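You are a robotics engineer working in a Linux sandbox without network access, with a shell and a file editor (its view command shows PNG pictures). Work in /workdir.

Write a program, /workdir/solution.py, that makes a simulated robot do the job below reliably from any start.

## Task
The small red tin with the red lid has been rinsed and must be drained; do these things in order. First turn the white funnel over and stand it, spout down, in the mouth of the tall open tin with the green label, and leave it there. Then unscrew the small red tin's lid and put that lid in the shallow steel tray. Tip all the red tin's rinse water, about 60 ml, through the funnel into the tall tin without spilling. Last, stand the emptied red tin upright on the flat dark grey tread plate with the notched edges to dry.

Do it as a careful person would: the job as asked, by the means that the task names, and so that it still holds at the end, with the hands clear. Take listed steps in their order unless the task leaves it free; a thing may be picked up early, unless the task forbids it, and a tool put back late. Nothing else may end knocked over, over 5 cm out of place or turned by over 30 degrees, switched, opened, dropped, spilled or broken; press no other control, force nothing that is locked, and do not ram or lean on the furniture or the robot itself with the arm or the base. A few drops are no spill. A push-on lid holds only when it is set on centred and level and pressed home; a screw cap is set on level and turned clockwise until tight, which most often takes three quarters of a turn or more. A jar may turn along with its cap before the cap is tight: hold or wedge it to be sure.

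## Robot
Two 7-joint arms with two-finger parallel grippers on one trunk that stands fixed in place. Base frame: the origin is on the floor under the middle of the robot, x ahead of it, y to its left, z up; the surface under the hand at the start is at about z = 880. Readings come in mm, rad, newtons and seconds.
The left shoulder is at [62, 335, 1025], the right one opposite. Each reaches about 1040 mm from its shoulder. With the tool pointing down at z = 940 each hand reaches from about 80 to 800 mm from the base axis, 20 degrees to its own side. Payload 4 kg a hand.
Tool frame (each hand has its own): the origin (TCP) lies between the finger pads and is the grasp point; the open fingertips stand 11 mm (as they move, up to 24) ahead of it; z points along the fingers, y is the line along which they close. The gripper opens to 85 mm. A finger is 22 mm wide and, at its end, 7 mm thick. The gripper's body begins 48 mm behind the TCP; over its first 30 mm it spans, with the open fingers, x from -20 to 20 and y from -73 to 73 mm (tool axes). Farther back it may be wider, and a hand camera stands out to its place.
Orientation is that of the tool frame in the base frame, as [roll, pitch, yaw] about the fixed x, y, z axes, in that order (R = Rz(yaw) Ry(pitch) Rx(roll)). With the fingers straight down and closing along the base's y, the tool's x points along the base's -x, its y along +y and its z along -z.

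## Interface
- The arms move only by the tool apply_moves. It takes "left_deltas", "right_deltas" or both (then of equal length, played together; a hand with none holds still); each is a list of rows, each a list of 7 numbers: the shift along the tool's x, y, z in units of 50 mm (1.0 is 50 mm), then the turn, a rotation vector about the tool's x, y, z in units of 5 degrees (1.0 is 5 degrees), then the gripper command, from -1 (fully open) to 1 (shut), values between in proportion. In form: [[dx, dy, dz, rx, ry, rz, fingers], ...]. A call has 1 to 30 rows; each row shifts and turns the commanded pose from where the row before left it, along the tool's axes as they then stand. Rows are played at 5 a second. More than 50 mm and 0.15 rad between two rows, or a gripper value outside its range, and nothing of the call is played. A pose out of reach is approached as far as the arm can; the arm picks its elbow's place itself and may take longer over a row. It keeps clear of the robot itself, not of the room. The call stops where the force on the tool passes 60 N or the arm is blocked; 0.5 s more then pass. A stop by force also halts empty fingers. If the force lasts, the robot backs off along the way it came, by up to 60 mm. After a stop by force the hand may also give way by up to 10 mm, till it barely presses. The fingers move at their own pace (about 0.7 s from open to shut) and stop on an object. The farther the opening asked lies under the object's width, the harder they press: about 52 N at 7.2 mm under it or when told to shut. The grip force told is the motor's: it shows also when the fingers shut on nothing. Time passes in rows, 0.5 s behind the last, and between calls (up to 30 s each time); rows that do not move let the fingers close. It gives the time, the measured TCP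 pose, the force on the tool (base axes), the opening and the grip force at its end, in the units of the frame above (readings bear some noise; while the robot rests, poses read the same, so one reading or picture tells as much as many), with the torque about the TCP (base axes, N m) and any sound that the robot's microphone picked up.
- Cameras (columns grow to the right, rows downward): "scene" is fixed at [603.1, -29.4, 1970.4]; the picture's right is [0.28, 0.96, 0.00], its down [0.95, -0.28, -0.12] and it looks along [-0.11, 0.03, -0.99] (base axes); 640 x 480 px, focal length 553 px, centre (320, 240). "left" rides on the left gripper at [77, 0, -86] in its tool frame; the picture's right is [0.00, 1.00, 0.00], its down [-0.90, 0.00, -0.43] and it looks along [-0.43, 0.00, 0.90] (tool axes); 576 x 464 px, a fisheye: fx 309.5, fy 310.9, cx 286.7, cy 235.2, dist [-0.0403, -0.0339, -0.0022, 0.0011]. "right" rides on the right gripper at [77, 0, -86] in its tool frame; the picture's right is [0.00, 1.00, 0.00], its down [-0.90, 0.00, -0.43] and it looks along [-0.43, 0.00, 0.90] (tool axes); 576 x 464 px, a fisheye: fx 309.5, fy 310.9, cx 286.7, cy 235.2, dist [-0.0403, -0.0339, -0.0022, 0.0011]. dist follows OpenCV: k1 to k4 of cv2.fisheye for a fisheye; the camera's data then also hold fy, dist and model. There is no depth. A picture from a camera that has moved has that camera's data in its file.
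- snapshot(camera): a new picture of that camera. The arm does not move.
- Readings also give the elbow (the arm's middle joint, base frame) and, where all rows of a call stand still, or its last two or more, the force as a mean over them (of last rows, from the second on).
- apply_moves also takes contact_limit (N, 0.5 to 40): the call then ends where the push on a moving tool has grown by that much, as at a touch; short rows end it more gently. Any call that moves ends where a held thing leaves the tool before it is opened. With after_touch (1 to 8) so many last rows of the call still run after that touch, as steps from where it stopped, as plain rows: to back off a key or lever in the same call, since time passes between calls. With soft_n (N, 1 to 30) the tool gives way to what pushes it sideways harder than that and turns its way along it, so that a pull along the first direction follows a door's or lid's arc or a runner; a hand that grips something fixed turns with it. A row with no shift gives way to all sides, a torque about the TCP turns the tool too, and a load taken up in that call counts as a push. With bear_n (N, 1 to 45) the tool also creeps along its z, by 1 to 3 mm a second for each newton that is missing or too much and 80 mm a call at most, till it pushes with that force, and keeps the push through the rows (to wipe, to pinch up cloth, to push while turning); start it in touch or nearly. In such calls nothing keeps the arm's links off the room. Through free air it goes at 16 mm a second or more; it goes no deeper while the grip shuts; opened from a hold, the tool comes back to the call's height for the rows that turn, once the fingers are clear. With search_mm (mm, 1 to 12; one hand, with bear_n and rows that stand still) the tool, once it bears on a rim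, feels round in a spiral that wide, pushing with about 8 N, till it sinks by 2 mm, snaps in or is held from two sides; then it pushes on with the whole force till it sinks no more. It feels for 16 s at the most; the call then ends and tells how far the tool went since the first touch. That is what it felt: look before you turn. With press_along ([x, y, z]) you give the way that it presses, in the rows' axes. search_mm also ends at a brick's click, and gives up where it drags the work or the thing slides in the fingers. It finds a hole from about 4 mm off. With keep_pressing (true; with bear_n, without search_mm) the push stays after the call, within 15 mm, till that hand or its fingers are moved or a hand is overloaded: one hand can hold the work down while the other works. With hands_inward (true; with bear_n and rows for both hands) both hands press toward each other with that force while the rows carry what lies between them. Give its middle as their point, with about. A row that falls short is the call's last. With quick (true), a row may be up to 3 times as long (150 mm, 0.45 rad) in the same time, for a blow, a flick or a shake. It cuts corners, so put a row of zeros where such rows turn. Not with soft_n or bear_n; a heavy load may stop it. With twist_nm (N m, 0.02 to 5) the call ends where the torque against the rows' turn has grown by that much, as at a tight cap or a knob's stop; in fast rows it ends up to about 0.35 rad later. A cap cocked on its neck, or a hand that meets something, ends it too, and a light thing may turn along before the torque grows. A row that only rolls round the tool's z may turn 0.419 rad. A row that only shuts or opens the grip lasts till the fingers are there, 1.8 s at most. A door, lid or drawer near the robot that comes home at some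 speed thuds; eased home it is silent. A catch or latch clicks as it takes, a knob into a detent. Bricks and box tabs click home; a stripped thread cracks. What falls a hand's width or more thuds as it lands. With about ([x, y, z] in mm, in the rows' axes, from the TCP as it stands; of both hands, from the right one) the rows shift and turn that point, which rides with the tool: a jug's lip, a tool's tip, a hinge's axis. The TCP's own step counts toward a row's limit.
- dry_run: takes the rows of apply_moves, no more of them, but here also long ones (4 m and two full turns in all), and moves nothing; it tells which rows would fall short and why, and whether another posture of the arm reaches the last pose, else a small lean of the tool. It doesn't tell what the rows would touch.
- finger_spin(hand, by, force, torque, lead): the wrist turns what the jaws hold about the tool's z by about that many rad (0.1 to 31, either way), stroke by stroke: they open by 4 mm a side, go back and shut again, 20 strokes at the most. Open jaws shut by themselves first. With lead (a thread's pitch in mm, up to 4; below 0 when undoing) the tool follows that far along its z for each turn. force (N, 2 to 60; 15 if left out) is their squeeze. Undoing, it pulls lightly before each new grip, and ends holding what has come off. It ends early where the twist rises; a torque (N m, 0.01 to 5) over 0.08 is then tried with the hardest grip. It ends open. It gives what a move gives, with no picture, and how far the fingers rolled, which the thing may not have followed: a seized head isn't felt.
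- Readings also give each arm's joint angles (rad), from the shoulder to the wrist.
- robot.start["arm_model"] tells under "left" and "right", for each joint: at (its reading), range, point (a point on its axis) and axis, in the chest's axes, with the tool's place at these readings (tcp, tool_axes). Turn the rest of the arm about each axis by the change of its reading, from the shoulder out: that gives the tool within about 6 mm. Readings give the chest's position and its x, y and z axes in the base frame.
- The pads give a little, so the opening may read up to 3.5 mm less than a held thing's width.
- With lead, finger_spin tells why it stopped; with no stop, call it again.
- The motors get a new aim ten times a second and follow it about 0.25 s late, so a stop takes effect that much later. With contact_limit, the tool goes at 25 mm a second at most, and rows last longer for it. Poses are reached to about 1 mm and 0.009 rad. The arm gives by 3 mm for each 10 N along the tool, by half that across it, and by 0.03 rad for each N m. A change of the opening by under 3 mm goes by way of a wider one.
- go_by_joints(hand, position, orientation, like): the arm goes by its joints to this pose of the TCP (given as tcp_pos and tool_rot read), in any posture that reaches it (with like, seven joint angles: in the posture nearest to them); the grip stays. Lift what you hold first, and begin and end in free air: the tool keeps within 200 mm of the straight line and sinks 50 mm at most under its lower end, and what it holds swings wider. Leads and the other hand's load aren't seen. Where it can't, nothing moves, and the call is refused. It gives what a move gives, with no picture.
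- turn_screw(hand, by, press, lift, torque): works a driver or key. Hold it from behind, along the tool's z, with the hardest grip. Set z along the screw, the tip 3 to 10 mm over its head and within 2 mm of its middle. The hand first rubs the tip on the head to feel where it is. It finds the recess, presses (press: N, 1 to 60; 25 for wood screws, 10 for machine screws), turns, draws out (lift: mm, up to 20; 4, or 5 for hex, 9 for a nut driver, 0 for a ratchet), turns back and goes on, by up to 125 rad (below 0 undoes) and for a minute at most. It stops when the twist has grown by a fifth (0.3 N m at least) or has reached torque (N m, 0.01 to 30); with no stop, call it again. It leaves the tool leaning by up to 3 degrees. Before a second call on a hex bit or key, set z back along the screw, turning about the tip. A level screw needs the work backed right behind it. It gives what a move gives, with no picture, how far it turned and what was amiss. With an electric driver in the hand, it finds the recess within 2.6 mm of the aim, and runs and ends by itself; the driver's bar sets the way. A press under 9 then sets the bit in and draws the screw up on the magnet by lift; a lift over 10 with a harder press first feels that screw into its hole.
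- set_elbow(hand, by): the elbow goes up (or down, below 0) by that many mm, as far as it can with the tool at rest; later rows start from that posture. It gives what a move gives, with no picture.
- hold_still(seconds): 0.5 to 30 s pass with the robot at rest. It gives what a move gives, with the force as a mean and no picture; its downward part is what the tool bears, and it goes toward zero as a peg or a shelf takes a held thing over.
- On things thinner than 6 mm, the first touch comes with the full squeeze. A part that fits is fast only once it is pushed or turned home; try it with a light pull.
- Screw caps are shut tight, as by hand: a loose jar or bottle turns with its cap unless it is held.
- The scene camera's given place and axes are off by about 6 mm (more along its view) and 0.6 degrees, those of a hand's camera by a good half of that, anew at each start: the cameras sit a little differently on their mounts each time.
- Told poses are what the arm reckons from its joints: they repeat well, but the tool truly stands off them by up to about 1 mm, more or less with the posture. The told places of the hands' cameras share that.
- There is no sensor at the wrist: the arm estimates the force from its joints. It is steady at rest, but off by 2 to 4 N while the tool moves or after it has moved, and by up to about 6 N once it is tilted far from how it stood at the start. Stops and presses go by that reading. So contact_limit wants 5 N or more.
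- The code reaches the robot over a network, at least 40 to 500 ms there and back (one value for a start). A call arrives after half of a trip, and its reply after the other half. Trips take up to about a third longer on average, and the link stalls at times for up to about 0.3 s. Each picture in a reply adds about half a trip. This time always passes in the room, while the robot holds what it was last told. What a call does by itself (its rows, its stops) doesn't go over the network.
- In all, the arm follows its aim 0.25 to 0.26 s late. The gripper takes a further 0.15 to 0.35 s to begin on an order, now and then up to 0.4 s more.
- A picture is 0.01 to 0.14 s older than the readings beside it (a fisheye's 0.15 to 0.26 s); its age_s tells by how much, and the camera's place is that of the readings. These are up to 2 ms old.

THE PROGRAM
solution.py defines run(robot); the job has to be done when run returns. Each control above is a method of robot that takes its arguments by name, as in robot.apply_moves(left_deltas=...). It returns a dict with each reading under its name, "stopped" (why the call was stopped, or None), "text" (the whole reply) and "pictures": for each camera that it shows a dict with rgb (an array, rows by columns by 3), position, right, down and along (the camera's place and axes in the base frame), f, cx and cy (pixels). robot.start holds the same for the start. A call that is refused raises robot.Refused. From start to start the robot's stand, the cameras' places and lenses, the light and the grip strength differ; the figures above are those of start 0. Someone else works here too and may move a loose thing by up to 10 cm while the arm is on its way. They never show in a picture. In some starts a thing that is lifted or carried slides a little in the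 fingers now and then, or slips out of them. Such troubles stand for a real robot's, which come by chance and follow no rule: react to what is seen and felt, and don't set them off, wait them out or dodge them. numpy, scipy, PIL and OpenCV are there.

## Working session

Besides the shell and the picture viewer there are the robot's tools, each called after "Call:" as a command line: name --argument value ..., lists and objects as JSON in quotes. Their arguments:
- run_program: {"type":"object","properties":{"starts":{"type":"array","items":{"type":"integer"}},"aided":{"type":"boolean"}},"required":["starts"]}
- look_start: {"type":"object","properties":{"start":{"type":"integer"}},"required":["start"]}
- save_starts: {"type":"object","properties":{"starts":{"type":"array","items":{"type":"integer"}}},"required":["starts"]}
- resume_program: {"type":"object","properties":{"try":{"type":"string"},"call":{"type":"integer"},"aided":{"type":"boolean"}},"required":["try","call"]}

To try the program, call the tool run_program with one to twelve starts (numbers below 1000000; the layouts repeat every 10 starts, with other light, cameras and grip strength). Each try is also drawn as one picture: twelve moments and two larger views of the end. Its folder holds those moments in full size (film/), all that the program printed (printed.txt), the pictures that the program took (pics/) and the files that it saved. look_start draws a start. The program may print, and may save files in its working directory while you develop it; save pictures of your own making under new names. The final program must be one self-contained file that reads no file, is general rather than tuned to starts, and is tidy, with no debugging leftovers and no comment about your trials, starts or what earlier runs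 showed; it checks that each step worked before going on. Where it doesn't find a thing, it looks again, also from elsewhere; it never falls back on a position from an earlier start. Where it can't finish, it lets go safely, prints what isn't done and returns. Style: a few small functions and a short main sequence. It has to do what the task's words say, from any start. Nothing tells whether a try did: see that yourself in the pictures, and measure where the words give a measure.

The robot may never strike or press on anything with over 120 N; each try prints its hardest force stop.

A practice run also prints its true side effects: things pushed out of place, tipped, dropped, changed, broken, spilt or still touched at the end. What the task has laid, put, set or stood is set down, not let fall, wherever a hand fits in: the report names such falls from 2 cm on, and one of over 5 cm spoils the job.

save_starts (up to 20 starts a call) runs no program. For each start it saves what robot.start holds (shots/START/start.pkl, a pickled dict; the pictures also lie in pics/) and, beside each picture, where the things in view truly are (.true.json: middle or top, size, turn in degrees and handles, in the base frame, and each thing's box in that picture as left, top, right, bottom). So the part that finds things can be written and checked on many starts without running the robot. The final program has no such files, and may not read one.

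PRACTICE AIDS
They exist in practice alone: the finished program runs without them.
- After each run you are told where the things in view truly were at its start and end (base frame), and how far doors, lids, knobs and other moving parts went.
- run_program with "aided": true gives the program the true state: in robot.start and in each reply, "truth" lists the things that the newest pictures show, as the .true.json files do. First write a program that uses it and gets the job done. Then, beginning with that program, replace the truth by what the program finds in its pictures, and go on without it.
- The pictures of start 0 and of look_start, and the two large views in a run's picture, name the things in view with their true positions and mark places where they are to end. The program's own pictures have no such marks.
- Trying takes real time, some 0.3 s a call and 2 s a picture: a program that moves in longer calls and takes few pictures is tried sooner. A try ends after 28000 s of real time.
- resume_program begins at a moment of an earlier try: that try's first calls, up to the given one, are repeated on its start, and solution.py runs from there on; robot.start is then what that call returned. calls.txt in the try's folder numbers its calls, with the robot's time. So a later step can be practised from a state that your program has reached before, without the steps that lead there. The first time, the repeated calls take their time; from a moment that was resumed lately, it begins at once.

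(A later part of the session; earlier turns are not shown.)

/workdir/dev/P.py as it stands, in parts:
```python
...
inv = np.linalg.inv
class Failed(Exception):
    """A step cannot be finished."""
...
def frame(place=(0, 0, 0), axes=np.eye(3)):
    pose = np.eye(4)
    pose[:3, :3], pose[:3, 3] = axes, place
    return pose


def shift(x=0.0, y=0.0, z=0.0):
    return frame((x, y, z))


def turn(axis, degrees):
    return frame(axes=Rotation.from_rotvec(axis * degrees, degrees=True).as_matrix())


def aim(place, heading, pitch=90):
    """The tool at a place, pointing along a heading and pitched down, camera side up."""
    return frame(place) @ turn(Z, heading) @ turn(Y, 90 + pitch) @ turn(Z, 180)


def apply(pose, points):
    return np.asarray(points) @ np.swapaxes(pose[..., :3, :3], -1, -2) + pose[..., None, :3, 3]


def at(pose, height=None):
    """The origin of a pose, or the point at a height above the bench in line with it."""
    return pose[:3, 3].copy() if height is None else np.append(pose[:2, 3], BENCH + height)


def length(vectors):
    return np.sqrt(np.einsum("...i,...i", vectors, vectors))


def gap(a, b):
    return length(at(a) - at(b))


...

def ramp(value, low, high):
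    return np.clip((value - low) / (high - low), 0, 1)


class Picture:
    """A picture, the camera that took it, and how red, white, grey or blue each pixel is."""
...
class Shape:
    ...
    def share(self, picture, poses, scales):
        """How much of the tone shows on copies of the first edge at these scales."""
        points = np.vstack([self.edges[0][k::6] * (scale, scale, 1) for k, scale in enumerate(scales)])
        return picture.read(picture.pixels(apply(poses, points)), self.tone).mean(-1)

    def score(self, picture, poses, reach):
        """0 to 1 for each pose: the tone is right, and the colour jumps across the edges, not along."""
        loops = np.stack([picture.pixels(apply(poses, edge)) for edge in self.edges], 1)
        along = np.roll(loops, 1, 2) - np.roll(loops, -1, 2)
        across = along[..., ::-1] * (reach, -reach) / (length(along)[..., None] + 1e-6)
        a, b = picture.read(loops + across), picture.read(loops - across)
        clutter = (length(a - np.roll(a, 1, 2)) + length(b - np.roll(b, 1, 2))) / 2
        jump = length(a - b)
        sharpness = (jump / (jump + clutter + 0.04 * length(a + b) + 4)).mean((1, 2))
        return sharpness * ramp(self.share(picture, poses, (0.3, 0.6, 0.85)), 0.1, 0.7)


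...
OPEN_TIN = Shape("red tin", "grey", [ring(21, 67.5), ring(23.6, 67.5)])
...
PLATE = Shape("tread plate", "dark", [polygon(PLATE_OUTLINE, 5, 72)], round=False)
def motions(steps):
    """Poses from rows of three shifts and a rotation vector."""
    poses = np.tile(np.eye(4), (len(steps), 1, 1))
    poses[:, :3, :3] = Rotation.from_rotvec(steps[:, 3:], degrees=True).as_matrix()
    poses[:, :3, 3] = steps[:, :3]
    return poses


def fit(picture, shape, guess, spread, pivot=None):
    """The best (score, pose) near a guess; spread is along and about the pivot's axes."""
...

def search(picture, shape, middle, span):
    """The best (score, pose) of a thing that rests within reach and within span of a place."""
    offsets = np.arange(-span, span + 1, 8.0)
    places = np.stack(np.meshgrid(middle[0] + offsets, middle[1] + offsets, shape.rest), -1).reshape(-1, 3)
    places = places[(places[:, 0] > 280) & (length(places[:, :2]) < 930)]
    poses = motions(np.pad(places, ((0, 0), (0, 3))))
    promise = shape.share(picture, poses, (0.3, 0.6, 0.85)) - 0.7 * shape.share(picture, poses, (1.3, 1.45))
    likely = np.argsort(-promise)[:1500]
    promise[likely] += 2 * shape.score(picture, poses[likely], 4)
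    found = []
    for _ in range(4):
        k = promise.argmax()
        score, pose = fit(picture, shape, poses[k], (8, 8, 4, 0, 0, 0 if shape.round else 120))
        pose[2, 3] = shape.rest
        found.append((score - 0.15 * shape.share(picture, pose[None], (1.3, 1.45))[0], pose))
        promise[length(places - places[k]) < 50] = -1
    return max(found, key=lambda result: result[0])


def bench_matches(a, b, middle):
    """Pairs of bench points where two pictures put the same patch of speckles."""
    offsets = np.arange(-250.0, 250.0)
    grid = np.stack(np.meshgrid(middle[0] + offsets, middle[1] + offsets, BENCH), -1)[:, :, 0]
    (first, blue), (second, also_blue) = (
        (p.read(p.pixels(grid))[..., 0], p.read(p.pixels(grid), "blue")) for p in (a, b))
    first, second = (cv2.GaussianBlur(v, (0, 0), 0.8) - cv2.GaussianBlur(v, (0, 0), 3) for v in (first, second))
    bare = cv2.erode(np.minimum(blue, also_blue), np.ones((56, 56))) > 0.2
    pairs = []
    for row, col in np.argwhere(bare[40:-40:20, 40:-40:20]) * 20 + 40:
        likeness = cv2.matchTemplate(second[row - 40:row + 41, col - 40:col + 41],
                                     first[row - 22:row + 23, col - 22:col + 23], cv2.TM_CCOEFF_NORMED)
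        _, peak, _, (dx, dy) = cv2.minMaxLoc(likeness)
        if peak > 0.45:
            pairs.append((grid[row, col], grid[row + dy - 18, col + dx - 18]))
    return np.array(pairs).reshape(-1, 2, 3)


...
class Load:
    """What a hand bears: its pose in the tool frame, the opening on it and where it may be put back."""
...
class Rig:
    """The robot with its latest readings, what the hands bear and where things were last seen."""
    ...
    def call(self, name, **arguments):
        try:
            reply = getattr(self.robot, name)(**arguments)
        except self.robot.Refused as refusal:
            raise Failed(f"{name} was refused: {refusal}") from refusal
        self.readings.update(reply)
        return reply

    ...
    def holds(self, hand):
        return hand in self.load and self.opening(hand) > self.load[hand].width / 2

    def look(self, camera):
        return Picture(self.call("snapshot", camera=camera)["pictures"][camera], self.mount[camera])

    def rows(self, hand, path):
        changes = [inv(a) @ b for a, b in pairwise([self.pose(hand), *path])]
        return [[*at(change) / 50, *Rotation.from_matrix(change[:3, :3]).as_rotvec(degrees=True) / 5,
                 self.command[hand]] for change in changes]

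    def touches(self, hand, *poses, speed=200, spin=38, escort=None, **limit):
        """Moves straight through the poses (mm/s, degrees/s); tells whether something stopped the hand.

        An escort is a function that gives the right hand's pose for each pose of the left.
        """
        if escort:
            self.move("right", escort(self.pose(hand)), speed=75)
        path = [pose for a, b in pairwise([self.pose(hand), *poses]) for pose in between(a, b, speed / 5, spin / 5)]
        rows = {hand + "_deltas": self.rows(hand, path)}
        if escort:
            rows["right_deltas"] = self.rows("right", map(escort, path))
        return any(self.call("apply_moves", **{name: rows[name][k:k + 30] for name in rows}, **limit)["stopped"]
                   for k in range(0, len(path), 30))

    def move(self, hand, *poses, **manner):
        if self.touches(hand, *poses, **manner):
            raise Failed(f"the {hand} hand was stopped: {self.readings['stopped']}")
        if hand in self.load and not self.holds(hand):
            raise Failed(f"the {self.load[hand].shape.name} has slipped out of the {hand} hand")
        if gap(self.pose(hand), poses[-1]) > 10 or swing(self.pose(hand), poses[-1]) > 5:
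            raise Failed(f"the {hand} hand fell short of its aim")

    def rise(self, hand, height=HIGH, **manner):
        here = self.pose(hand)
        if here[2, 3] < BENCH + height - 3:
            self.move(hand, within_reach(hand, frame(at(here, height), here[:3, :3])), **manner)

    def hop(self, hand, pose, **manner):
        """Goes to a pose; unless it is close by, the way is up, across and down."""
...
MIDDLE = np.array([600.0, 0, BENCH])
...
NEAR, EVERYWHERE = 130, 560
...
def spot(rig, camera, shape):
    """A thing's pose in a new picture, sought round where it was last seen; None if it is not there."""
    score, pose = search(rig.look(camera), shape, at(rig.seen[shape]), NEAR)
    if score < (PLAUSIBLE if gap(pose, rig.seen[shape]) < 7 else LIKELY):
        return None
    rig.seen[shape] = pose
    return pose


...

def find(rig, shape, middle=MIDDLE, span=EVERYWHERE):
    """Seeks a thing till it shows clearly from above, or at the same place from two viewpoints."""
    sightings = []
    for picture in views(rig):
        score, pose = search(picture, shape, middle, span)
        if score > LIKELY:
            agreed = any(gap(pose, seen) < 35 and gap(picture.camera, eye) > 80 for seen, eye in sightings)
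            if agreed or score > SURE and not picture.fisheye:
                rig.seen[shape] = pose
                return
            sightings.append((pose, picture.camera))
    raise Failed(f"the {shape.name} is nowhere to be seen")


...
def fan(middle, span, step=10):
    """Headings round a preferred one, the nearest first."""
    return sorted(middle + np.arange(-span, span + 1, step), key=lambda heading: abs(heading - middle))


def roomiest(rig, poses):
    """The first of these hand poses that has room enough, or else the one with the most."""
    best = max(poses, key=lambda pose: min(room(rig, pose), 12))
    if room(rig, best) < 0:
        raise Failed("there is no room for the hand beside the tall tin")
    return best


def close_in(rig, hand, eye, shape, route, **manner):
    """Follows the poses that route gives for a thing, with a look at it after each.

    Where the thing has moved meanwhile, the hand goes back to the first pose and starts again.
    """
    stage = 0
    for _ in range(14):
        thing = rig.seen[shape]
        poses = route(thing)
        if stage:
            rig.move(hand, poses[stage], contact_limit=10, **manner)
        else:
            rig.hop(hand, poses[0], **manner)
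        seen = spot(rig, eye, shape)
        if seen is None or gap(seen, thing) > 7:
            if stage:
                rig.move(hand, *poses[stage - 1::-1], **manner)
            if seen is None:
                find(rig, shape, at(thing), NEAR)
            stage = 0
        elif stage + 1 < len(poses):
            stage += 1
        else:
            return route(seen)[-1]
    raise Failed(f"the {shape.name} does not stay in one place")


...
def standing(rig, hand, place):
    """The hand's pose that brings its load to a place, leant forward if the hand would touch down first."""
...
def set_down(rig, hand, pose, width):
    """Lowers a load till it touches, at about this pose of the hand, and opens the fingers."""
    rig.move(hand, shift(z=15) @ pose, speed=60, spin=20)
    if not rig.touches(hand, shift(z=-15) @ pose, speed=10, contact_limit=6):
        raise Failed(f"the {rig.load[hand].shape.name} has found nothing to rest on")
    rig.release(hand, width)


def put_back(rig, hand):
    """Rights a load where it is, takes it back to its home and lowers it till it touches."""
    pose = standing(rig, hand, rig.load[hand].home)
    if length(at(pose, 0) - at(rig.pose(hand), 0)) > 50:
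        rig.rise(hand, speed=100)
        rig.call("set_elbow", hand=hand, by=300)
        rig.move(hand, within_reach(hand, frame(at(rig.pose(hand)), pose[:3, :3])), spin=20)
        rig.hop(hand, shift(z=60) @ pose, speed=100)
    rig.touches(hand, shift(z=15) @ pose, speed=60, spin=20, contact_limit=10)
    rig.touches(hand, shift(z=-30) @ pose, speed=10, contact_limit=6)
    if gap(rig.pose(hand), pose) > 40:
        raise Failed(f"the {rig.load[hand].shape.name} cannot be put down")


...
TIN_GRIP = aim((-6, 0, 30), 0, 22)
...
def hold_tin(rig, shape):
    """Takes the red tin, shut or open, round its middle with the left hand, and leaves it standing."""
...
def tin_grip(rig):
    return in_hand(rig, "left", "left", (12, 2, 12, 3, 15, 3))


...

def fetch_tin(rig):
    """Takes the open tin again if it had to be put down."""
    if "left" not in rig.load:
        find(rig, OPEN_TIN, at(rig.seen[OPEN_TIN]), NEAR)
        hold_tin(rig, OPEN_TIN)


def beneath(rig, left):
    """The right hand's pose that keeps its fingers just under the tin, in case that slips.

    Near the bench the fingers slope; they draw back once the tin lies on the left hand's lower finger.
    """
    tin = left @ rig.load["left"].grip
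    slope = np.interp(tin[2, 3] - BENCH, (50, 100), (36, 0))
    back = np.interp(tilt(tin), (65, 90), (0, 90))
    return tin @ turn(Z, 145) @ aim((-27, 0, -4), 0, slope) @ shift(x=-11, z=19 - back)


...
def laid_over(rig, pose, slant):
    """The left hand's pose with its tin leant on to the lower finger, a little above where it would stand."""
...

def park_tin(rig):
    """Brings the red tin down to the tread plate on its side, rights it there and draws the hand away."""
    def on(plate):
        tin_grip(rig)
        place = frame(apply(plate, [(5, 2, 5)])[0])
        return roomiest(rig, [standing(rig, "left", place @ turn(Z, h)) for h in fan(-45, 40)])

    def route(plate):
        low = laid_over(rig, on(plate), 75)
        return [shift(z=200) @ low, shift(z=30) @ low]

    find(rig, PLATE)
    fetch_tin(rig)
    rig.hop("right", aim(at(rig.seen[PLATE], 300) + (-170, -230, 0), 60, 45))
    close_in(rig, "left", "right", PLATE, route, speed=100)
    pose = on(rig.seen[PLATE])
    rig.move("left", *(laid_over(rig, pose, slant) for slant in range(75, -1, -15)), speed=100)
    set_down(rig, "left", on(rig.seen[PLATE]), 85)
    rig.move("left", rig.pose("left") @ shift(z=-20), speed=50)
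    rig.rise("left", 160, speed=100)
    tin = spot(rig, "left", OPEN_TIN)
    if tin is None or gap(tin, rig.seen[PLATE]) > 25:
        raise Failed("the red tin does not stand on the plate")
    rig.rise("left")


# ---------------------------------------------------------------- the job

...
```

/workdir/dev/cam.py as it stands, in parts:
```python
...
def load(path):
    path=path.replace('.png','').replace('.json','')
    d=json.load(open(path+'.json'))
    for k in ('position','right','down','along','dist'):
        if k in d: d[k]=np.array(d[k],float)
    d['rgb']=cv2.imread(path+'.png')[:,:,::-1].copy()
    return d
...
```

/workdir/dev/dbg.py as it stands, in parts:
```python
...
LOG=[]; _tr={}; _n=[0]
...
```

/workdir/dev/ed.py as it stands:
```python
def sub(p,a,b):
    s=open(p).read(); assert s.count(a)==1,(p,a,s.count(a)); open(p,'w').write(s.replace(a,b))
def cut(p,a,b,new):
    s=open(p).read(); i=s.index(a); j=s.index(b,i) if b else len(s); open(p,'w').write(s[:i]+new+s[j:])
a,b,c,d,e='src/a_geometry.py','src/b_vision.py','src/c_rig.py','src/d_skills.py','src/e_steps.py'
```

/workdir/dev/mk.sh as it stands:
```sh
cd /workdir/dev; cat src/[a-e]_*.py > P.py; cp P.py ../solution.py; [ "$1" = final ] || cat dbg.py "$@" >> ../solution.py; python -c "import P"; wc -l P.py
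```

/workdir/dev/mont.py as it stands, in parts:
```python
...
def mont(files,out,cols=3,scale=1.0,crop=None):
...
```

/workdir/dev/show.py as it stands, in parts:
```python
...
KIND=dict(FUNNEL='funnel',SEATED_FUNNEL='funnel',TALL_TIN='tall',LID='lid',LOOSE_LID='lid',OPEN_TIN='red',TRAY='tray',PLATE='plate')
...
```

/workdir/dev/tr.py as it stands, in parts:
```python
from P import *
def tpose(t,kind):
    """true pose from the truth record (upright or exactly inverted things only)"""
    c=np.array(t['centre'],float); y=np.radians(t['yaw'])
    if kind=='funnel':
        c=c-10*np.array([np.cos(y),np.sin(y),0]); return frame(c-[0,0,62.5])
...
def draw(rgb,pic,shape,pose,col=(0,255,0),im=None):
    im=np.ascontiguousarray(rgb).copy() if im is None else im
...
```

```bash
cd /workdir/dev; python show.py 023_start45 c 150 216; cat ../runs/023_start45/calls.txt | sed -n 165,180p | cut -c1-150
```

```text
150 park_tin/hop/move/touches 256.4  L [503, -23, 1157] 55.6 R [619, -190, 1209] 20.0
151 park_tin/hop/move/touches 257.2  L [502, -23, 1157] 55.6 R [620, -188, 1181] 20.0
   152 park_tin/close_in/route/on/tin_grip/in_hand left OPEN_TIN 0.70 [480, -44, 1151] tilt 76 err [-1.0, -2.0, 1.0]
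153 park_tin/close_in/hop/rise/move/touches 258.8  L [502, -24, 1210] 55.6 R [620, -189, 1180] 20.0
154 park_tin/close_in/hop/move/touches 262.9  L [812, 68, 1210] 55.6 R [620, -189, 1180] 20.0
155 park_tin/close_in/hop 263.9  L [812, 68, 1210] 55.6 R [620, -189, 1180] 20.0
156 park_tin/close_in/hop/move/touches 264.9  L [811, 68, 1173] 55.6 R [620, -189, 1180] 20.0
   157 park_tin/close_in/spot right PLATE 0.63 [802, 42, 880] tilt 0 err [1.0, -1.0, -0.0]
   158 park_tin/close_in/route/on/tin_grip/in_hand left OPEN_TIN 0.70 [794, 43, 1166] tilt 74 err [-1.0, -2.0, 1.0]
159 park_tin/close_in/hop/move/touches 266.7  L [824, 70, 1173] 55.6 R [620, -189, 1180] 20.0
   160 park_tin/close_in/spot right PLATE 0.63 [802, 41, 880] tilt 0 err [1.0, -2.0, -0.0]
   161 park_tin/close_in/route/on/tin_grip/in_hand left OPEN_TIN 0.70 [807, 43, 1166] tilt 75 err [0.0, -2.0, 1.0]
162 park_tin/close_in/move/touches 275.1  L [823, 71, 1001] 55.6 R [620, -189, 1180] 20.0
   163 park_tin/close_in/spot right PLATE 0.62 [802, 41, 880] tilt 0 err [1.0, -2.0, -0.0]
   164 park_tin/close_in/route/on/tin_grip/in_hand left OPEN_TIN 0.70 [807, 44, 994] tilt 75 err [-1.0, -3.0, -0.0]
   165 park_tin/on/tin_grip/in_hand left OPEN_TIN 0.71 [806, 44, 994] tilt 75 err [-1.0, -3.0, 0.0]
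166 park_tin/move/touches 279.4  L [802, 49, 933] 55.6 R [620, -189, 1180] 20.0
   167 park_tin/on/tin_grip/in_hand left OPEN_TIN 0.72 [805, 43, 903] tilt 1 err [0.0, -3.0, 0.0]
168 park_tin/set_down/move/touches 280.6  L [804, 49, 930] 55.6 R [620, -189, 1180] 20.0
169 park_tin/set_down/touches 283.6 stopped in row 12 (left hand): the force on the tool changed L [803, 49, 914] 55.6 R [620, -189, 1180] 20.0
170 park_tin/set_down/release/fingers 284.9  L [803, 49, 914] 85.3 R [620, -189, 1180] 20.0
171 park_tin/move/touches 286.1  L [790, 62, 922] 85.3 R [620, -189, 1180] 20.0
172 park_tin/rise/move/touches 287.9  L [790, 62, 1039] 85.3 R [620, -189, 1180] 20.0
   173 park_tin/spot left OPEN_TIN 0.35 [895, 15, 880] tilt 0 err [89.0, -31.0, -4.0]
174 let_go/release/fingers 290.0  L [791, 62, 1039] 85.3 R [620, -189, 1180] 52.0
175 let_go/touches 293.4  L [791, 62, 1039] 85.3 R [595, -232, 1230] 52.0
176 let_go/release/fingers 294.3  L [791, 62, 1039] 85.3 R [595, -231, 1230] 52.0
177 let_go/touches 297.7  L [743, 106, 1067] 85.3 R [595, -231, 1230] 52.0
178 let_go/rise/move/touches 299.2  L [744, 107, 1209] 85.3 R [595, -231, 1230] 52.0
   179 park_tin/find scene PLATE 0.68 [790, 41, 880] tilt 0 err [-11.0, -2.0, -0.0]
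   180 park_tin/fetch_tin/find scene OPEN_TIN 0.44 [924, -85, 880] tilt 0 err [118.0, -131.0, -4.0]
   181 park_tin/fetch_tin/find left OPEN_TIN 0.57 [806, 44, 880] tilt 0 err [-0.0, -2.0, -4.0]
   182 park_tin/fetch_tin/find right OPEN_TIN 0.65 [808, 47, 880] tilt 0 err [2.0, 1.0, -4.0]
183 park_tin/fetch_tin/hold_tin/travel/go 305.6  L [744, 107, 1210] 85.3 R [480, -380, 1210] 52.0
184 park_tin/fetch_tin/hold_tin/travel/go 307.7  L [800, 61, 1210] 85.3 R [480, -380, 1210] 52.0
185 park_tin/fetch_tin/hold_tin/fingers 308.6  L [800, 61, 1210] 85.3 R [480, -380, 1210] 52.0
186 /fetch_tin/hold_tin/close_in/hop/move/touches 310.4  L [801, 61, 1001] 85.3 R [480, -380, 1210] 52.0
   187 park_tin/fetch_tin/hold_tin/close_in/spot left OPEN_TIN 0.62 [805, 46, 880] tilt 0 err [-1.0, 0.0, -4.0]
188 _tin/fetch_tin/hold_tin/close_in/move/touches 315.3  L [797, 60, 909] 85.3 R [480, -380, 1210] 52.0
   189 park_tin/fetch_tin/hold_tin/close_in/spot left OPEN_TIN 0.67 [805, 46, 880] tilt 0 err [-1.0, -0.0, -4.0]
190 park_tin/fetch_tin/hold_tin/move/touches 316.9  L [802, 51, 910] 85.3 R [480, -380, 1210] 52.0
191 park_tin/fetch_tin/hold_tin/grasp/fingers 319.0  L [802, 51, 910] 54.1 R [480, -380, 1210] 52.0
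192 park_tin/hop/move/touches 321.8  L [802, 51, 910] 54.1 R [621, -190, 1211] 52.0
193 park_tin/hop/move/touches 322.6  L [802, 51, 910] 54.1 R [620, -189, 1180] 52.0
   194 park_tin/close_in/route/on/tin_grip/in_hand left OPEN_TIN 0.75 [805, 43, 884] tilt 1 err [-1.0, -2.0, 0.0]
195 park_tin/close_in/hop/rise/move/touches 326.6  L [803, 50, 1210] 54.1 R [620, -189, 1180] 52.0
196 park_tin/close_in/hop/move/touches 329.6  L [808, 67, 1209] 53.6 R [620, -189, 1180] 52.0
197 park_tin/close_in/hop 330.9  L [808, 67, 1210] 53.6 R [620, -189, 1180] 52.0
198 park_tin/close_in/hop/move/touches 332.1  L [808, 66, 1169] 53.6 R [620, -189, 1180] 52.0
   199 park_tin/close_in/spot right PLATE 0.64 [801, 42, 880] tilt 0 err [0.0, -1.0, -0.0]
   200 park_tin/close_in/route/on/tin_grip/in_hand left OPEN_TIN 0.70 [792, 43, 1161] tilt 74 err [-0.0, -3.0, 0.0]
201 park_tin/close_in/hop/move/touches 333.9  L [823, 67, 1169] 53.6 R [620, -189, 1180] 52.0
   202 park_tin/close_in/spot right PLATE 0.64 [801, 41, 880] tilt 0 err [-0.0, -2.0, -0.0]
   203 park_tin/close_in/route/on/tin_grip/in_hand left OPEN_TIN 0.71 [806, 44, 1161] tilt 75 err [-1.0, -3.0, 0.0]
204 park_tin/close_in/move/touches 342.2  L [823, 66, 999] 53.6 R [620, -189, 1180] 52.0
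   205 park_tin/close_in/spot right PLATE 0.63 [801, 42, 880] tilt 0 err [-0.0, -1.0, -0.0]
   206 park_tin/close_in/route/on/tin_grip/in_hand left OPEN_TIN 0.72 [805, 47, 993] tilt 76 err [-0.0, -2.0, 0.0]
   207 park_tin/on/tin_grip/in_hand left OPEN_TIN 0.72 [805, 47, 993] tilt 76 err [-0.0, -2.0, 0.0]
208 park_tin/move/touches 346.4  L [804, 37, 952] 50.4 R [618, -189, 1179] 52.0
209 let_go/release/fingers 348.7  L [806, 38, 952] 50.4 R [620, -188, 1179] 84.0
210 let_go/touches 352.1  L [807, 39, 952] 50.4 R [595, -232, 1229] 84.0
211 let_go/put_back/touches 353.6 stopped in row 3 (left hand): the force on the tool changed  L [808, 41, 952] 50.4 R [596, -232, 1228] 84.0
212 let_go/put_back/touches 355.4 stopped in row 5 (left hand): the force on the tool changed  L [808, 41, 952] 50.4 R [596, -232, 1228] 84.0
213 let_go/put_back/touches 356.8 stopped in row 2 (left hand): the force on the tool changed  L [809, 41, 952] 50.4 R [596, -232, 1228] 84.0
214 let_go/put_back/touches 358.5 stopped in row 6 (left hand): the force on the tool changed  L [808, 41, 952] 50.4 R [596, -232, 1228] 84.0
215 let_go/put_back/touches 359.8 stopped in row 2 (left hand): the force on the tool changed  L [808, 41, 952] 50.4 R [596, -232, 1228] 84.0
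216 let_go/put_back/touches 361.4 stopped in row 5 (left hand): the force on the tool changed  L [808, 41, 952] 50.4 R [596, -232, 1228] 84.0
165 276.1 s snapshot
166 279.4 s apply_moves
167 279.6 s snapshot
168 280.6 s apply_moves
169 283.6 s apply_moves
170 284.9 s apply_moves
171 286.1 s apply_moves
172 287.9 s apply_moves
173 288.0 s snapshot
174 290.0 s apply_moves
175 293.4 s apply_moves
176 294.3 s apply_moves
177 297.7 s apply_moves
178 299.2 s apply_moves
179 299.3 s snapshot
180 299.8 s snapshot
```

View /workdir/runs/023_start45/film.png

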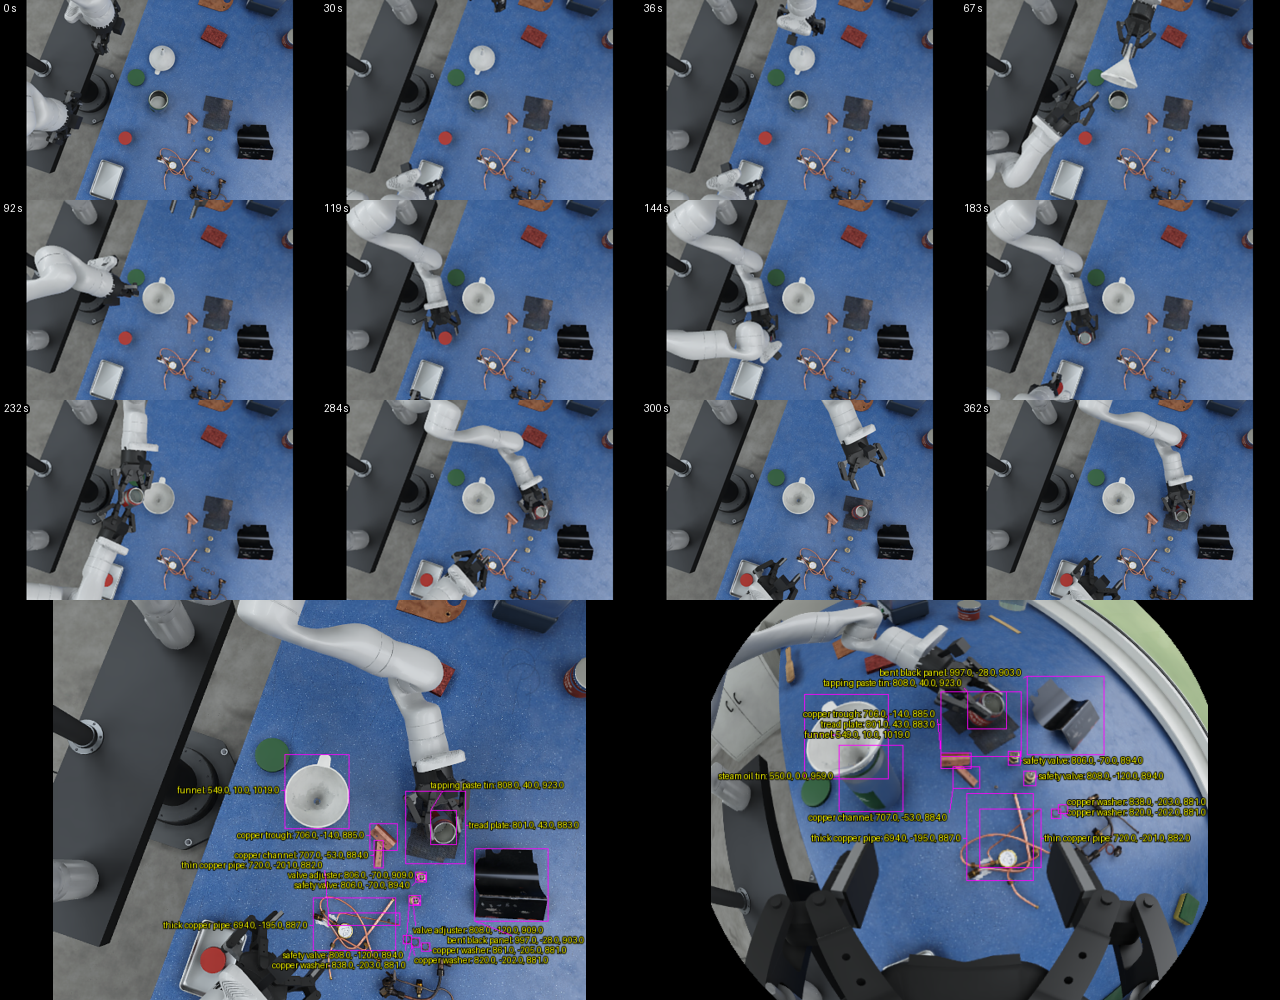

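```bash
cd /workdir/dev; cat > pic.py <<'E'
import pickle,glob,numpy as np,json
from PIL import Image
def files(run):
    """map from logged call number to the picture file of that snapshot"""
    L=[e for e in pickle.load(open(f'/workdir/runs/{run}/log.pkl','rb')) if e['kind']=='call' and e['name']=='snapshot']
    F=sorted(glob.glob(f'/workdir/runs/{run}/pics/*.png'))
    return L,F
if __name__=='__main__':
    L,F=files('023_start45'); print(len(L),len(F),[f.split('/')[-1] for f in F[:12]],[e['n'] for e in L[:8]])
E
python pic.py; python show.py 021_start35 f | grep -i tray; python show.py 023_start45 f | grep SEATED; python show.py 023_start43 f | head -12; cat tr.py
```

```text
72 75 ['000_left.png', '000_right.png', '000_scene.png', '001_left.png', '005_left.png', '007_left.png', '010_left.png', '011_right.png', '015_right.png', '017_right.png', '020_right.png', '021_scene.png'] [1, 4, 6, 8, 9, 12, 14, 16]
   59 open_tin/find scene TRAY 0.60 [445, -372, 880] tilt 0 err [-5.0, -2.0, 0.0]
   96 open_tin/lay_lid/close_in/spot right TRAY 0.72 [451, -370, 880] tilt 0 err [1.0, -0.0, 0.0]
   98 open_tin/lay_lid/close_in/spot right TRAY 0.32 [468, -366, 880] tilt 0 err [18.0, 4.0, 0.0]
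   100 open_tin/lay_lid/close_in/find scene TRAY 0.40 [437, -377, 880] tilt 0 err [-13.0, -7.0, 0.0]
   101 open_tin/lay_lid/close_in/find left TRAY 0.64 [450, -371, 880] tilt 0 err [0.0, -1.0, 0.0]
   102 open_tin/lay_lid/close_in/find right TRAY 0.70 [450, -372, 880] tilt 0 err [0.0, -2.0, 0.0]
   104 open_tin/lay_lid/close_in/spot right TRAY 0.72 [451, -372, 880] tilt 0 err [1.0, -2.0, 0.0]
   106 open_tin/lay_lid/close_in/spot right TRAY 0.49 [450, -372, 880] tilt 0 err [-0.0, -2.0, 0.0]
   60 stand_funnel/check_seat left SEATED_FUNNEL 0.68 [550, -3, 1083] tilt 0 err [0.0, -3.0, 1.0]
   137 drain_tin/close_in/spot left SEATED_FUNNEL 0.49 [550, -2, 1082] tilt 0 err [-0.0, -2.0, 0.0]
== step survey after call 0
   17 survey/find scene TALL_TIN 0.77 [553, 49, 880] tilt 0 err [3.0, -1.0, 0.0]
== step stand_funnel after call 17
   18 stand_funnel/find scene FUNNEL 0.45 [503, 249, 880] tilt 0 err [3.0, -1.0, 0.0]
   19 stand_funnel/find left FUNNEL 0.75 [499, 248, 880] tilt 0 err [-1.0, -2.0, 0.0]
   20 stand_funnel/find right FUNNEL 0.30 [454, -344, 880] tilt 0 err [-46.0, -594.0, 0.0]
   24 stand_funnel/find left FUNNEL 0.72 [499, 247, 880] tilt 0 err [-1.0, -3.0, 0.0]
   27 stand_funnel/pick_funnel/spot left FUNNEL 0.75 [499, 247, 880] tilt 0 err [-1.0, -3.0, 0.0]
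   30 stand_funnel/pick_funnel/close_in/spot left FUNNEL 0.75 [499, 248, 880] tilt 0 err [-1.0, -2.0, 0.0]
   32 stand_funnel/pick_funnel/close_in/spot left FUNNEL 0.71 [499, 249, 880] tilt 0 err [-1.0, -1.0, 0.0]
   34 stand_funnel/pick_funnel/close_in/spot left FUNNEL 0.69 [499, 249, 880] tilt 0 err [-1.0, -1.0, 0.0]
   38 stand_funnel/pick_funnel/in_hand left FUNNEL 0.62 [498, 249, 922] tilt 1 err [-1.0, -0.0, 2.0]
from P import *
def tpose(t,kind):
    """true pose from the truth record (upright or exactly inverted things only)"""
    c=np.array(t['centre'],float); y=np.radians(t['yaw'])
    if kind=='funnel':
        c=c-10*np.array([np.cos(y),np.sin(y),0]); return frame(c-[0,0,62.5])
    return frame(c-[0,0,{'tall':79,'red':34,'lid':5,'tray':11,'plate':2.5}[kind]])
SH=dict(funnel=FUNNEL,tall=TALL_TIN,lid=LID,red=OPEN_TIN,tray=TRAY,plate=PLATE)
def draw(rgb,pic,shape,pose,col=(0,255,0),im=None):
    im=np.ascontiguousarray(rgb).copy() if im is None else im
    for e in shape.edges:
        for u in pic.pixels(apply(pose,e)): cv2.circle(im,(int(u[0]*16),int(u[1]*16)),12,col,-1,cv2.LINE_AA,4)
    return im
def tool(now,h): return frame(now[h+'_tcp_pos'],Rotation.from_euler('xyz',now[h+'_tool_rot']).as_matrix())
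```

```bash
cd /workdir/dev; cat > pic.py <<'E'
import pickle,glob,numpy as np,json,sys
from PIL import Image
from tr import *
def log(run): return pickle.load(open(f'/workdir/runs/{run}/log.pkl','rb'))
def files(run):
    """map from logged call number to the picture file of that snapshot"""
    L=[e for e in log(run) if e['kind']=='call' and e['name']=='snapshot']
    F=[f for f in sorted(glob.glob(f'/workdir/runs/{run}/pics/*.png')) if '/000_' not in f]
    return dict(zip([e['n'] for e in L],F[-len(L):]))
def picture(f,camera=None):
    j=json.load(open(f[:-4]+'.json')); j['rgb']=np.array(Image.open(f).convert('RGB'))
    p=Picture(j)
    if camera is not None: p.camera=camera
    p.raw=j['rgb']; return p
if __name__=='__main__':
    from mont import mont
    ims=[]
    for spec in sys.argv[1:]:
        run,n=spec.split(':'); e=[e for e in log(run) if e['kind'] in('search','fit') and e['n']==int(n)][0]
        p=picture(files(run)[int(n)],e['camera']); ims.append(draw(p.raw,p,globals()[e['shape']],e['pose']))
    mont(ims,'m.png',3,0.75)
E
cat ../runs/023_start45/pics/001_left.json | tr -d ' \n' | cut -c1-500; echo; python pic.py 021_start35:98 021_start35:106 023_start45:137 023_start45:173 023_start45:180 023_start43:18
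```

```text
{"position":[283.0,108.0,1335.0],"right":[0.0004,1.0,-0.0011],"down":[0.9025,0.0001,0.4306],"along":[0.4306,-0.0013,-0.9025],"f":309.5,"cx":286.7,"cy":235.2,"fy":310.9,"dist":[-0.0403,-0.0339,-0.0022,0.0011],"model":"fisheye","age_s":0.226}
```

View /workdir/dev/m.png

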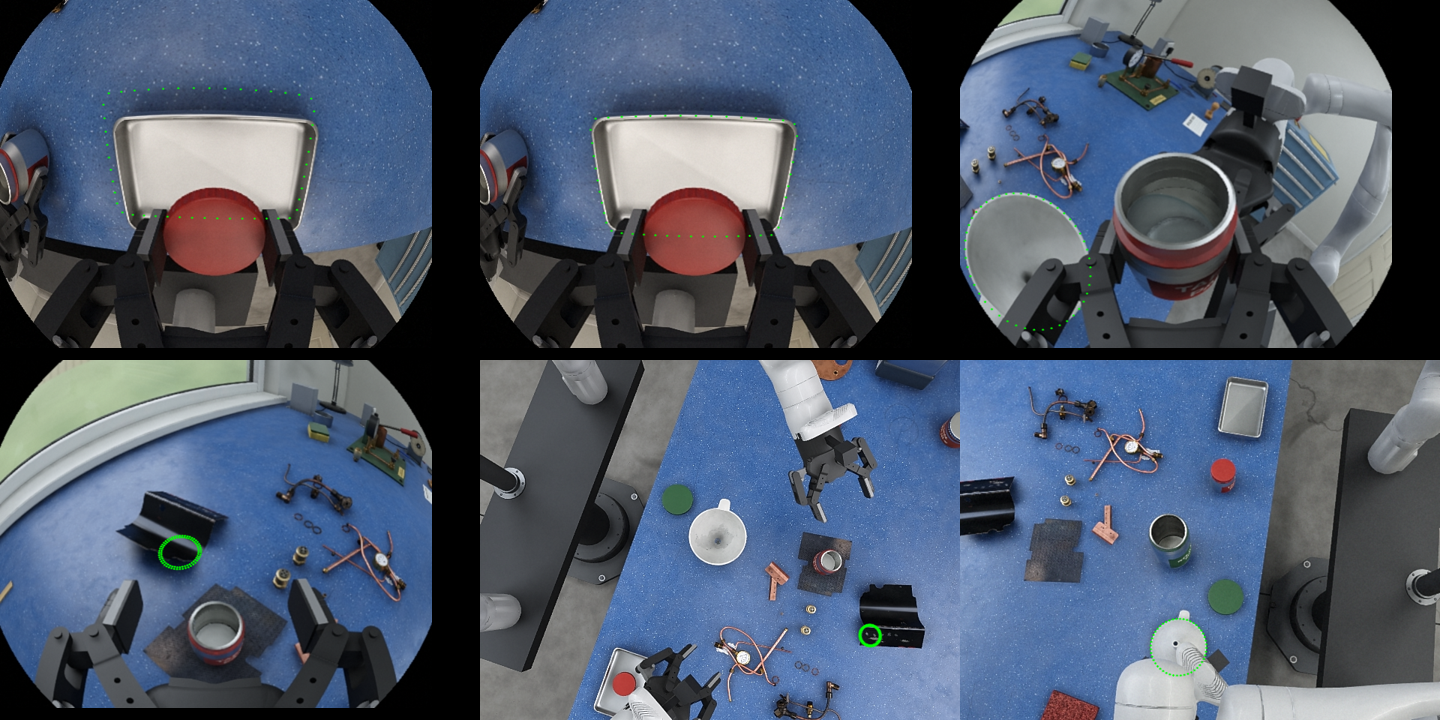

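```bash
cd /workdir/dev; nproc; cat > bench.py <<'E'
import os; os.environ['OMP_NUM_THREADS']='1'; os.environ['OPENBLAS_NUM_THREADS']='1'
import sys,glob,pickle,time,collections,warnings; warnings.simplefilter('ignore')
from multiprocessing import Pool
from pic import *
import P
from show import KIND
cv2.setNumThreads(1)
def truepose(e):
    sh=e['shape']; t=e['truth'].get(KIND[sh])
    if not t: return None
    c=np.array(t['centre'],float); S=getattr(P,sh); y=np.radians(t['yaw'])
    if 'FUNNEL' in sh: c=c-10*np.array([np.cos(y),np.sin(y),0])
    if sh in('OPEN_TIN','LID','LOOSE_LID') and t['tilt']>10: return None
    return frame((c[0],c[1],S.rest))
def prep(a):
    run,e,f=a; p=picture(f,e['camera']); S=getattr(P,e['shape']); g=truepose(e)
    if g is None: return None
    s,q=P.fit(p,S,g,(5,5,3,0,0,0 if S.round else 2)); q[2,3]=S.rest
    return dict(run=run,n=e['n'],where=e['where'],cam=e['cam'],shape=e['shape'],camera=e['camera'],f=f,true=g,ref=q,refscore=s)
if __name__=='__main__':
    jobs=[]
    for d in sorted(glob.glob('/workdir/runs/0[12]*')):
        run=d.split('/')[-1]
        if run[:3] not in('014','015','016','017','021','023'): continue
        F=files(run); seen=collections.Counter()
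        for e in log(run):
            if e['kind']=='search':
                k=(e['where'],e['cam'],e['shape']); seen[k]+=1
                if seen[k]<=3: jobs.append((run,e,F[e['n']]))
    with Pool() as p: R=[r for r in p.map(prep,jobs,8) if r]
    pickle.dump(R,open('cases.pkl','wb')); print(len(R))
E
time python bench.py
```

```text
2
680
real	0m31.016s
user	0m55.092s
sys	0m5.057s
```

```bash
cd /workdir/dev; cat > bench2.py <<'E'
from bench import *
def variant(picture, shape, guess, span, K=(2,3), own=True):
    middle=at(guess)
    offsets = np.arange(-span, span + 1, 8.0)
    places = np.stack(np.meshgrid(middle[0] + offsets, middle[1] + offsets, shape.rest), -1).reshape(-1, 3)
    places = places[(places[:, 0] > 280) & (length(places[:, :2]) < 930)]
    poses = motions(np.pad(places, ((0, 0), (0, 3))))
    poses[:,:3,:3]=guess[:3,:3]
    inner=shape.share(picture, poses, (0.3, 0.6, 0.85))
    promise = inner - 0.7 * shape.share(picture, poses, (1.3, 1.45))
    likely = np.argsort(-(promise+inner))[:3000]
    edge=np.zeros(len(poses)); edge[likely]=np.maximum(shape.score(picture, poses[likely], 4),shape.score(picture, poses[likely], 2))
    starts=[(guess,(4,4,3,0,0,0 if shape.round else 5))] if own else []
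    for rank,n in zip((promise+2*edge,edge.copy()),K):
        for _ in range(n):
            k=rank.argmax(); starts.append((poses[k],(8, 8, 4, 0, 0, 0 if shape.round else 120))); rank[length(places - places[k]) < 50] = -1
    found=[]
    for g,sp in starts:
        score, pose = fit(picture, shape, g, sp)
        pose[2, 3] = shape.rest
        found.append((score - 0.15 * shape.share(picture, pose[None], (1.3, 1.45))[0], pose))
    return found
def one(a):
    i,c=a; p=picture(c['f'],c['camera']); S=getattr(P,c['shape']); r=np.random.default_rng(i)
    wide='find' in c['where'] and 'fetch' not in c['where'] and 'close_in' not in c['where']
    ang=r.uniform(0,6.3); d=r.uniform(0,4) if i%3 else r.uniform(20,100)
    g=frame((600,0,S.rest)) if wide else shift(d*np.cos(ang),d*np.sin(ang))@c['ref']; span=560 if wide else 130
    t=time.time(); old=P.search(p,S,at(g),span); t1=time.time()-t
    new=variant(p,S,g,span,(4,4)); 
    return old,new,t1,time.time()-t-t1
if __name__=='__main__':
    C=pickle.load(open('cases.pkl','rb'))
    with Pool() as p: R=p.map(one,list(enumerate(C)),8)
    pickle.dump(R,open('res2.pkl','wb'))
E
time python bench2.py; cat > bench3.py <<'E'
from bench import *
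C=pickle.load(open('cases.pkl','rb')); R=pickle.load(open('res2.pkl','rb'))
print('time',np.mean([r[2] for r in R]),np.mean([r[3] for r in R]))
for name,pick in [('old',lambda r:r[0]),('own+4',lambda r:max(r[1][:5],key=lambda x:x[0])),('4+4',lambda r:max(r[1][1:],key=lambda x:x[0])),('own+3+2',lambda r:max(r[1][:4]+r[1][5:7],key=lambda x:x[0])),('all',lambda r:max(r[1],key=lambda x:x[0]))]:
    bad=[]; fp=[]
    for c,r in zip(C,R):
        s,q=pick(r)
        if c['refscore']>0.52 and gap(q,c['ref'])>7: bad.append('%s:%d %s %s ref%.2f got%.2f d%.0f'%(c['run'],c['n'],c['cam'],c['shape'],c['refscore'],s,gap(q,c['ref'])))
        if gap(q,c['true'])>35 and s>0.48: fp.append('%s %s %.2f'%(c['cam'],c['shape'],s))
    print(name,len(bad),'FP',fp)
    if name in('old','all','own+3+2'): print('   '+'\n   '.join(bad[:25]))
E
python bench3.py
```

```text
time 0.29017916146446676 0.6398393052465775
old 11 FP []
   014_start24:151 left OPEN_TIN ref0.73 got0.35 d97
   014_start25:144 left OPEN_TIN ref0.70 got0.36 d97
   014_start28:61 scene TRAY ref0.64 got0.62 d9
   015_start10:97 right TRAY ref0.53 got0.32 d20
   015_start11:104 right TRAY ref0.53 got0.36 d18
   021_start33:61 scene TRAY ref0.66 got0.61 d11
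   021_start34:61 scene TRAY ref0.64 got0.58 d10
   021_start35:98 right TRAY ref0.55 got0.31 d11
   021_start39:161 left OPEN_TIN ref0.72 got0.37 d185
   023_start45:173 left OPEN_TIN ref0.73 got0.35 d95
   023_start45:181 left OPEN_TIN ref0.69 got0.45 d105
own+4 5 FP []
4+4 3 FP []
own+3+2 4 FP []
   014_start25:99 right TRAY ref0.54 got0.34 d12
   014_start28:61 scene TRAY ref0.64 got0.62 d9
   021_start33:61 scene TRAY ref0.66 got0.61 d11
   021_start34:61 scene TRAY ref0.64 got0.58 d10
all 3 FP []
   014_start28:61 scene TRAY ref0.64 got0.62 d9
   021_start33:61 scene TRAY ref0.66 got0.61 d11
   021_start34:61 scene TRAY ref0.64 got0.58 d10
real	5m26.336s
user	10m33.577s
sys	0m5.729s
```

```bash
cd /workdir/dev; cat > bench3.py <<'E'
from bench import *
C=pickle.load(open('cases.pkl','rb')); R=pickle.load(open('res2.pkl','rb'))
for name,idx in [('p4',[1,2,3,4]),('e4',[5,6,7,8]),('p1',[1]),('e1',[5]),('own+e4',[0,5,6,7,8]),('p2e2',[1,2,5,6]),('p3e3',[1,2,3,5,6,7]),('own+p3e3',[0,1,2,3,5,6,7])]:
    bad=[]
    for c,r in zip(C,R):
        s,q=max([r[1][i] for i in idx],key=lambda x:x[0])
        if c['refscore']>0.52 and gap(q,c['ref'])>7 and not (c['cam']=='scene' and gap(q,c['ref'])<14): bad.append('%s %s %.2f d%.0f'%(c['cam'],c['shape'],s,gap(q,c['ref'])))
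    print(name,len(bad),bad[:8])
E
python bench3.py
```

```text
p4 6 ['left OPEN_TIN 0.35 d97', 'right TRAY 0.34 d12', 'left OPEN_TIN 0.36 d97', 'right TRAY 0.33 d20', 'left OPEN_TIN 0.37 d185', 'left OPEN_TIN 0.45 d105']
e4 0 []
p1 24 ['left OPEN_TIN 0.29 d96', 'left OPEN_TIN 0.27 d116', 'left OPEN_TIN 0.27 d93', 'right TRAY 0.32 d21', 'left OPEN_TIN 0.36 d97', 'scene TALL_TIN 0.37 d503', 'left OPEN_TIN 0.37 d97', 'left OPEN_TIN 0.37 d92']
e1 16 ['right TRAY 0.28 d122', 'right TRAY 0.32 d20', 'right TRAY 0.28 d119', 'right TALL_TIN 0.38 d151', 'left OPEN_TIN 0.32 d197', 'left OPEN_TIN 0.36 d158', 'left FUNNEL 0.43 d575', 'left OPEN_TIN 0.36 d95']
own+e4 0 []
p2e2 1 ['right TRAY 0.34 d12']
p3e3 0 []
own+p3e3 0 []
```

```bash
cd /workdir/dev; python - <<'E'
from ed import *
cut(b,'def search(picture, shape, middle, span):','def bench_matches','''def search(picture, shape, guess, span):
    """The best (score, pose) of a thing that rests within reach and within span of a guess."""
    offsets = np.arange(-span, span + 1, 8.0)
    places = np.stack(np.meshgrid(guess[0, 3] + offsets, guess[1, 3] + offsets, shape.rest), -1).reshape(-1, 3)
    places = places[(places[:, 0] > 280) & (length(places[:, :2]) < 930)]
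    poses = motions(np.pad(places, ((0, 0), (0, 3)))) @ frame(axes=guess[:3, :3])
    contrast = shape.share(picture, poses, INSIDE) - 0.35 * shape.share(picture, poses, OUTSIDE)
    poses = poses[np.argsort(-contrast)[:3000]]
    promise = np.maximum(shape.score(picture, poses, 4), shape.score(picture, poses, 2))
    found = []
    for _ in range(6):
        start = poses[promise.argmax()]
        score, pose = fit(picture, shape, start, (8, 8, 4, 0, 0, 0 if shape.round else 120))
        pose[2, 3] = shape.rest
        found.append((score - 0.15 * shape.share(picture, pose[None], OUTSIDE)[0], pose))
        promise[length(poses[:, :3, 3] - at(start)) < 50] = -1
    return max(found, key=lambda result: result[0])


''')
sub(b,'self.share(picture, poses, (0.3, 0.6, 0.85))','self.share(picture, poses, INSIDE)')
sub(b,'''def ramp(value''','''INSIDE, OUTSIDE = (0.3, 0.6, 0.85), (1.3, 1.45)


def ramp(value''')
sub(d,'search(rig.look(camera), shape, at(rig.seen[shape]), NEAR)','search(rig.look(camera), shape, rig.seen[shape], NEAR)')
sub(d,'''def find(rig, shape, middle=MIDDLE, span=EVERYWHERE):
    """Seeks a thing till it shows clearly from above, or at the same place from two viewpoints."""
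''','''def find(rig, shape, nearby=False):
    """Seeks a thing till it shows clearly from above, or at the same place from two viewpoints."""
    guess, span = (rig.seen[shape], NEAR) if nearby else (frame(MIDDLE), EVERYWHERE)
''')
sub(d,'search(picture, shape, middle, span)','search(picture, shape, guess, span)')
sub(d,'find(rig, shape, at(thing), NEAR)','find(rig, shape, nearby=True)')
sub(d,'rig.move(hand, shift(z=15) @ pose, speed=60, spin=20)\n    if not','rig.move(hand, shift(z=15) @ pose, spin=20, contact_limit=10)\n    if not')
sub(d,'rig.touches(hand, shift(z=15) @ pose, speed=60, spin=20, contact_limit=10)','rig.touches(hand, shift(z=15) @ pose, spin=20, contact_limit=10)')
sub(d,'if gap(rig.pose(hand), pose) > 40:','if gap(rig.pose(hand), pose) > 60:')
sub(c,'''        return any(self.call("apply_moves", **{name: rows[name][k:k + 30] for name in rows}, **limit)["stopped"]
                   for k in range(0, len(path), 30))
''','''        stopped = any(self.call("apply_moves", **{name: rows[name][k:k + 30] for name in rows}, **limit)["stopped"]
                      for k in range(0, len(path), 30))
        if hand in self.load and not self.holds(hand):
            raise Failed(f"the {self.load[hand].shape.name} has slipped out of the {hand} hand")
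        return stopped
''')
sub(c,'''{self.readings['stopped']}")
        if hand in self.load and not self.holds(hand):
            raise Failed(f"the {self.load[hand].shape.name} has slipped out of the {hand} hand")
''','''{self.readings['stopped']}")
''')
cut(e,'def fetch_tin(rig):','def beneath','')
sub(e,'''    fetch_tin(rig)
    carry_tin''','''    if "left" not in rig.load:
        find(rig, OPEN_TIN, nearby=True)
        hold_tin(rig, OPEN_TIN)
    carry_tin''')
cut(e,'def park_tin(rig):','# ---------------------------------------------------------------- the job','''def on_plate(rig):
    """The left hand's pose that stands the tin, as it sits in the fingers now, on the plate."""
    tin_grip(rig)
    place = frame(apply(rig.seen[PLATE], [(5, 2, 5)])[0])
    return roomiest(rig, [standing(rig, "left", place @ turn(Z, h)) for h in fan(-45, 40)])


def tin_on_plate(rig):
    return gap(rig.seen[OPEN_TIN], rig.seen[PLATE]) < 25


def park_tin(rig):
    """Brings the red tin down to the tread plate on its side, rights it there and draws the hand away."""
    def route(_):
        low = laid_over(rig, on_plate(rig), 75)
        return [shift(z=200) @ low, shift(z=30) @ low]

    find(rig, PLATE)
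    if "left" not in rig.load:
        find(rig, OPEN_TIN, nearby=True)
        if tin_on_plate(rig):
            return
        hold_tin(rig, OPEN_TIN)
    rig.hop("right", aim(at(rig.seen[PLATE], 300) + (-170, -230, 0), 60, 45))
    close_in(rig, "left", "right", PLATE, route, speed=100)
    rig.load["left"].home = on_plate(rig) @ rig.load["left"].grip
    for slant in (75, 50, 25, 0):
        rig.touches("left", laid_over(rig, on_plate(rig), slant), contact_limit=8)
    set_down(rig, "left", on_plate(rig), 85)
    rig.move("left", rig.pose("left") @ shift(z=-20), speed=50)
    rig.rise("left", 160, speed=100)
    if spot(rig, "left", OPEN_TIN) is None or not tin_on_plate(rig):
        raise Failed("the red tin does not stand on the plate")
    rig.rise("left")


''')
E
sh mk.sh; cat > x2.py <<'E'

def run(robot):
    rig=Rig(robot); rig.command['left']=1.0; rig.command['right']=1-104/85
    st=pickle.loads(base64.b64decode(ST)); rig.mount=st['mount']; rig.seen={globals()[k]:v for k,v in st['seen'].items()}
    rig.call('hold_still',seconds=0.5)
    rig.seen[PLATE]=frame((801,42,880))
    rig.load['left']=Load(OPEN_TIN,inv(TIN_GRIP),54,frame((805,44,885))@turn(Z,-45))
    for slant in (25,0):
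        p=on_plate(rig); print(inv(rig.load['left'].grip).round(2), LOG[-1]['score'])
        print(rig.touches("left", laid_over(rig, p, slant), contact_limit=8))
    set_down(rig, "left", on_plate(rig), 85)
    rig.move("left", rig.pose("left") @ shift(z=-20), speed=50)
    rig.rise("left", 160, speed=100)
    print(spot(rig, "left", OPEN_TIN), LOG[-1]['score'])
E
python - <<'E'
import pickle,base64
st=[e for e in pickle.load(open('/workdir/runs/023_start45/log.pkl','rb')) if e['kind']=='state'][-1]
open('/workdir/dev/x2.py','a').write('import base64\nST=%r\n'%base64.b64encode(pickle.dumps(st)).decode())
E
sh mk.sh x2.py
```

```text
875 P.py
875 P.py
```

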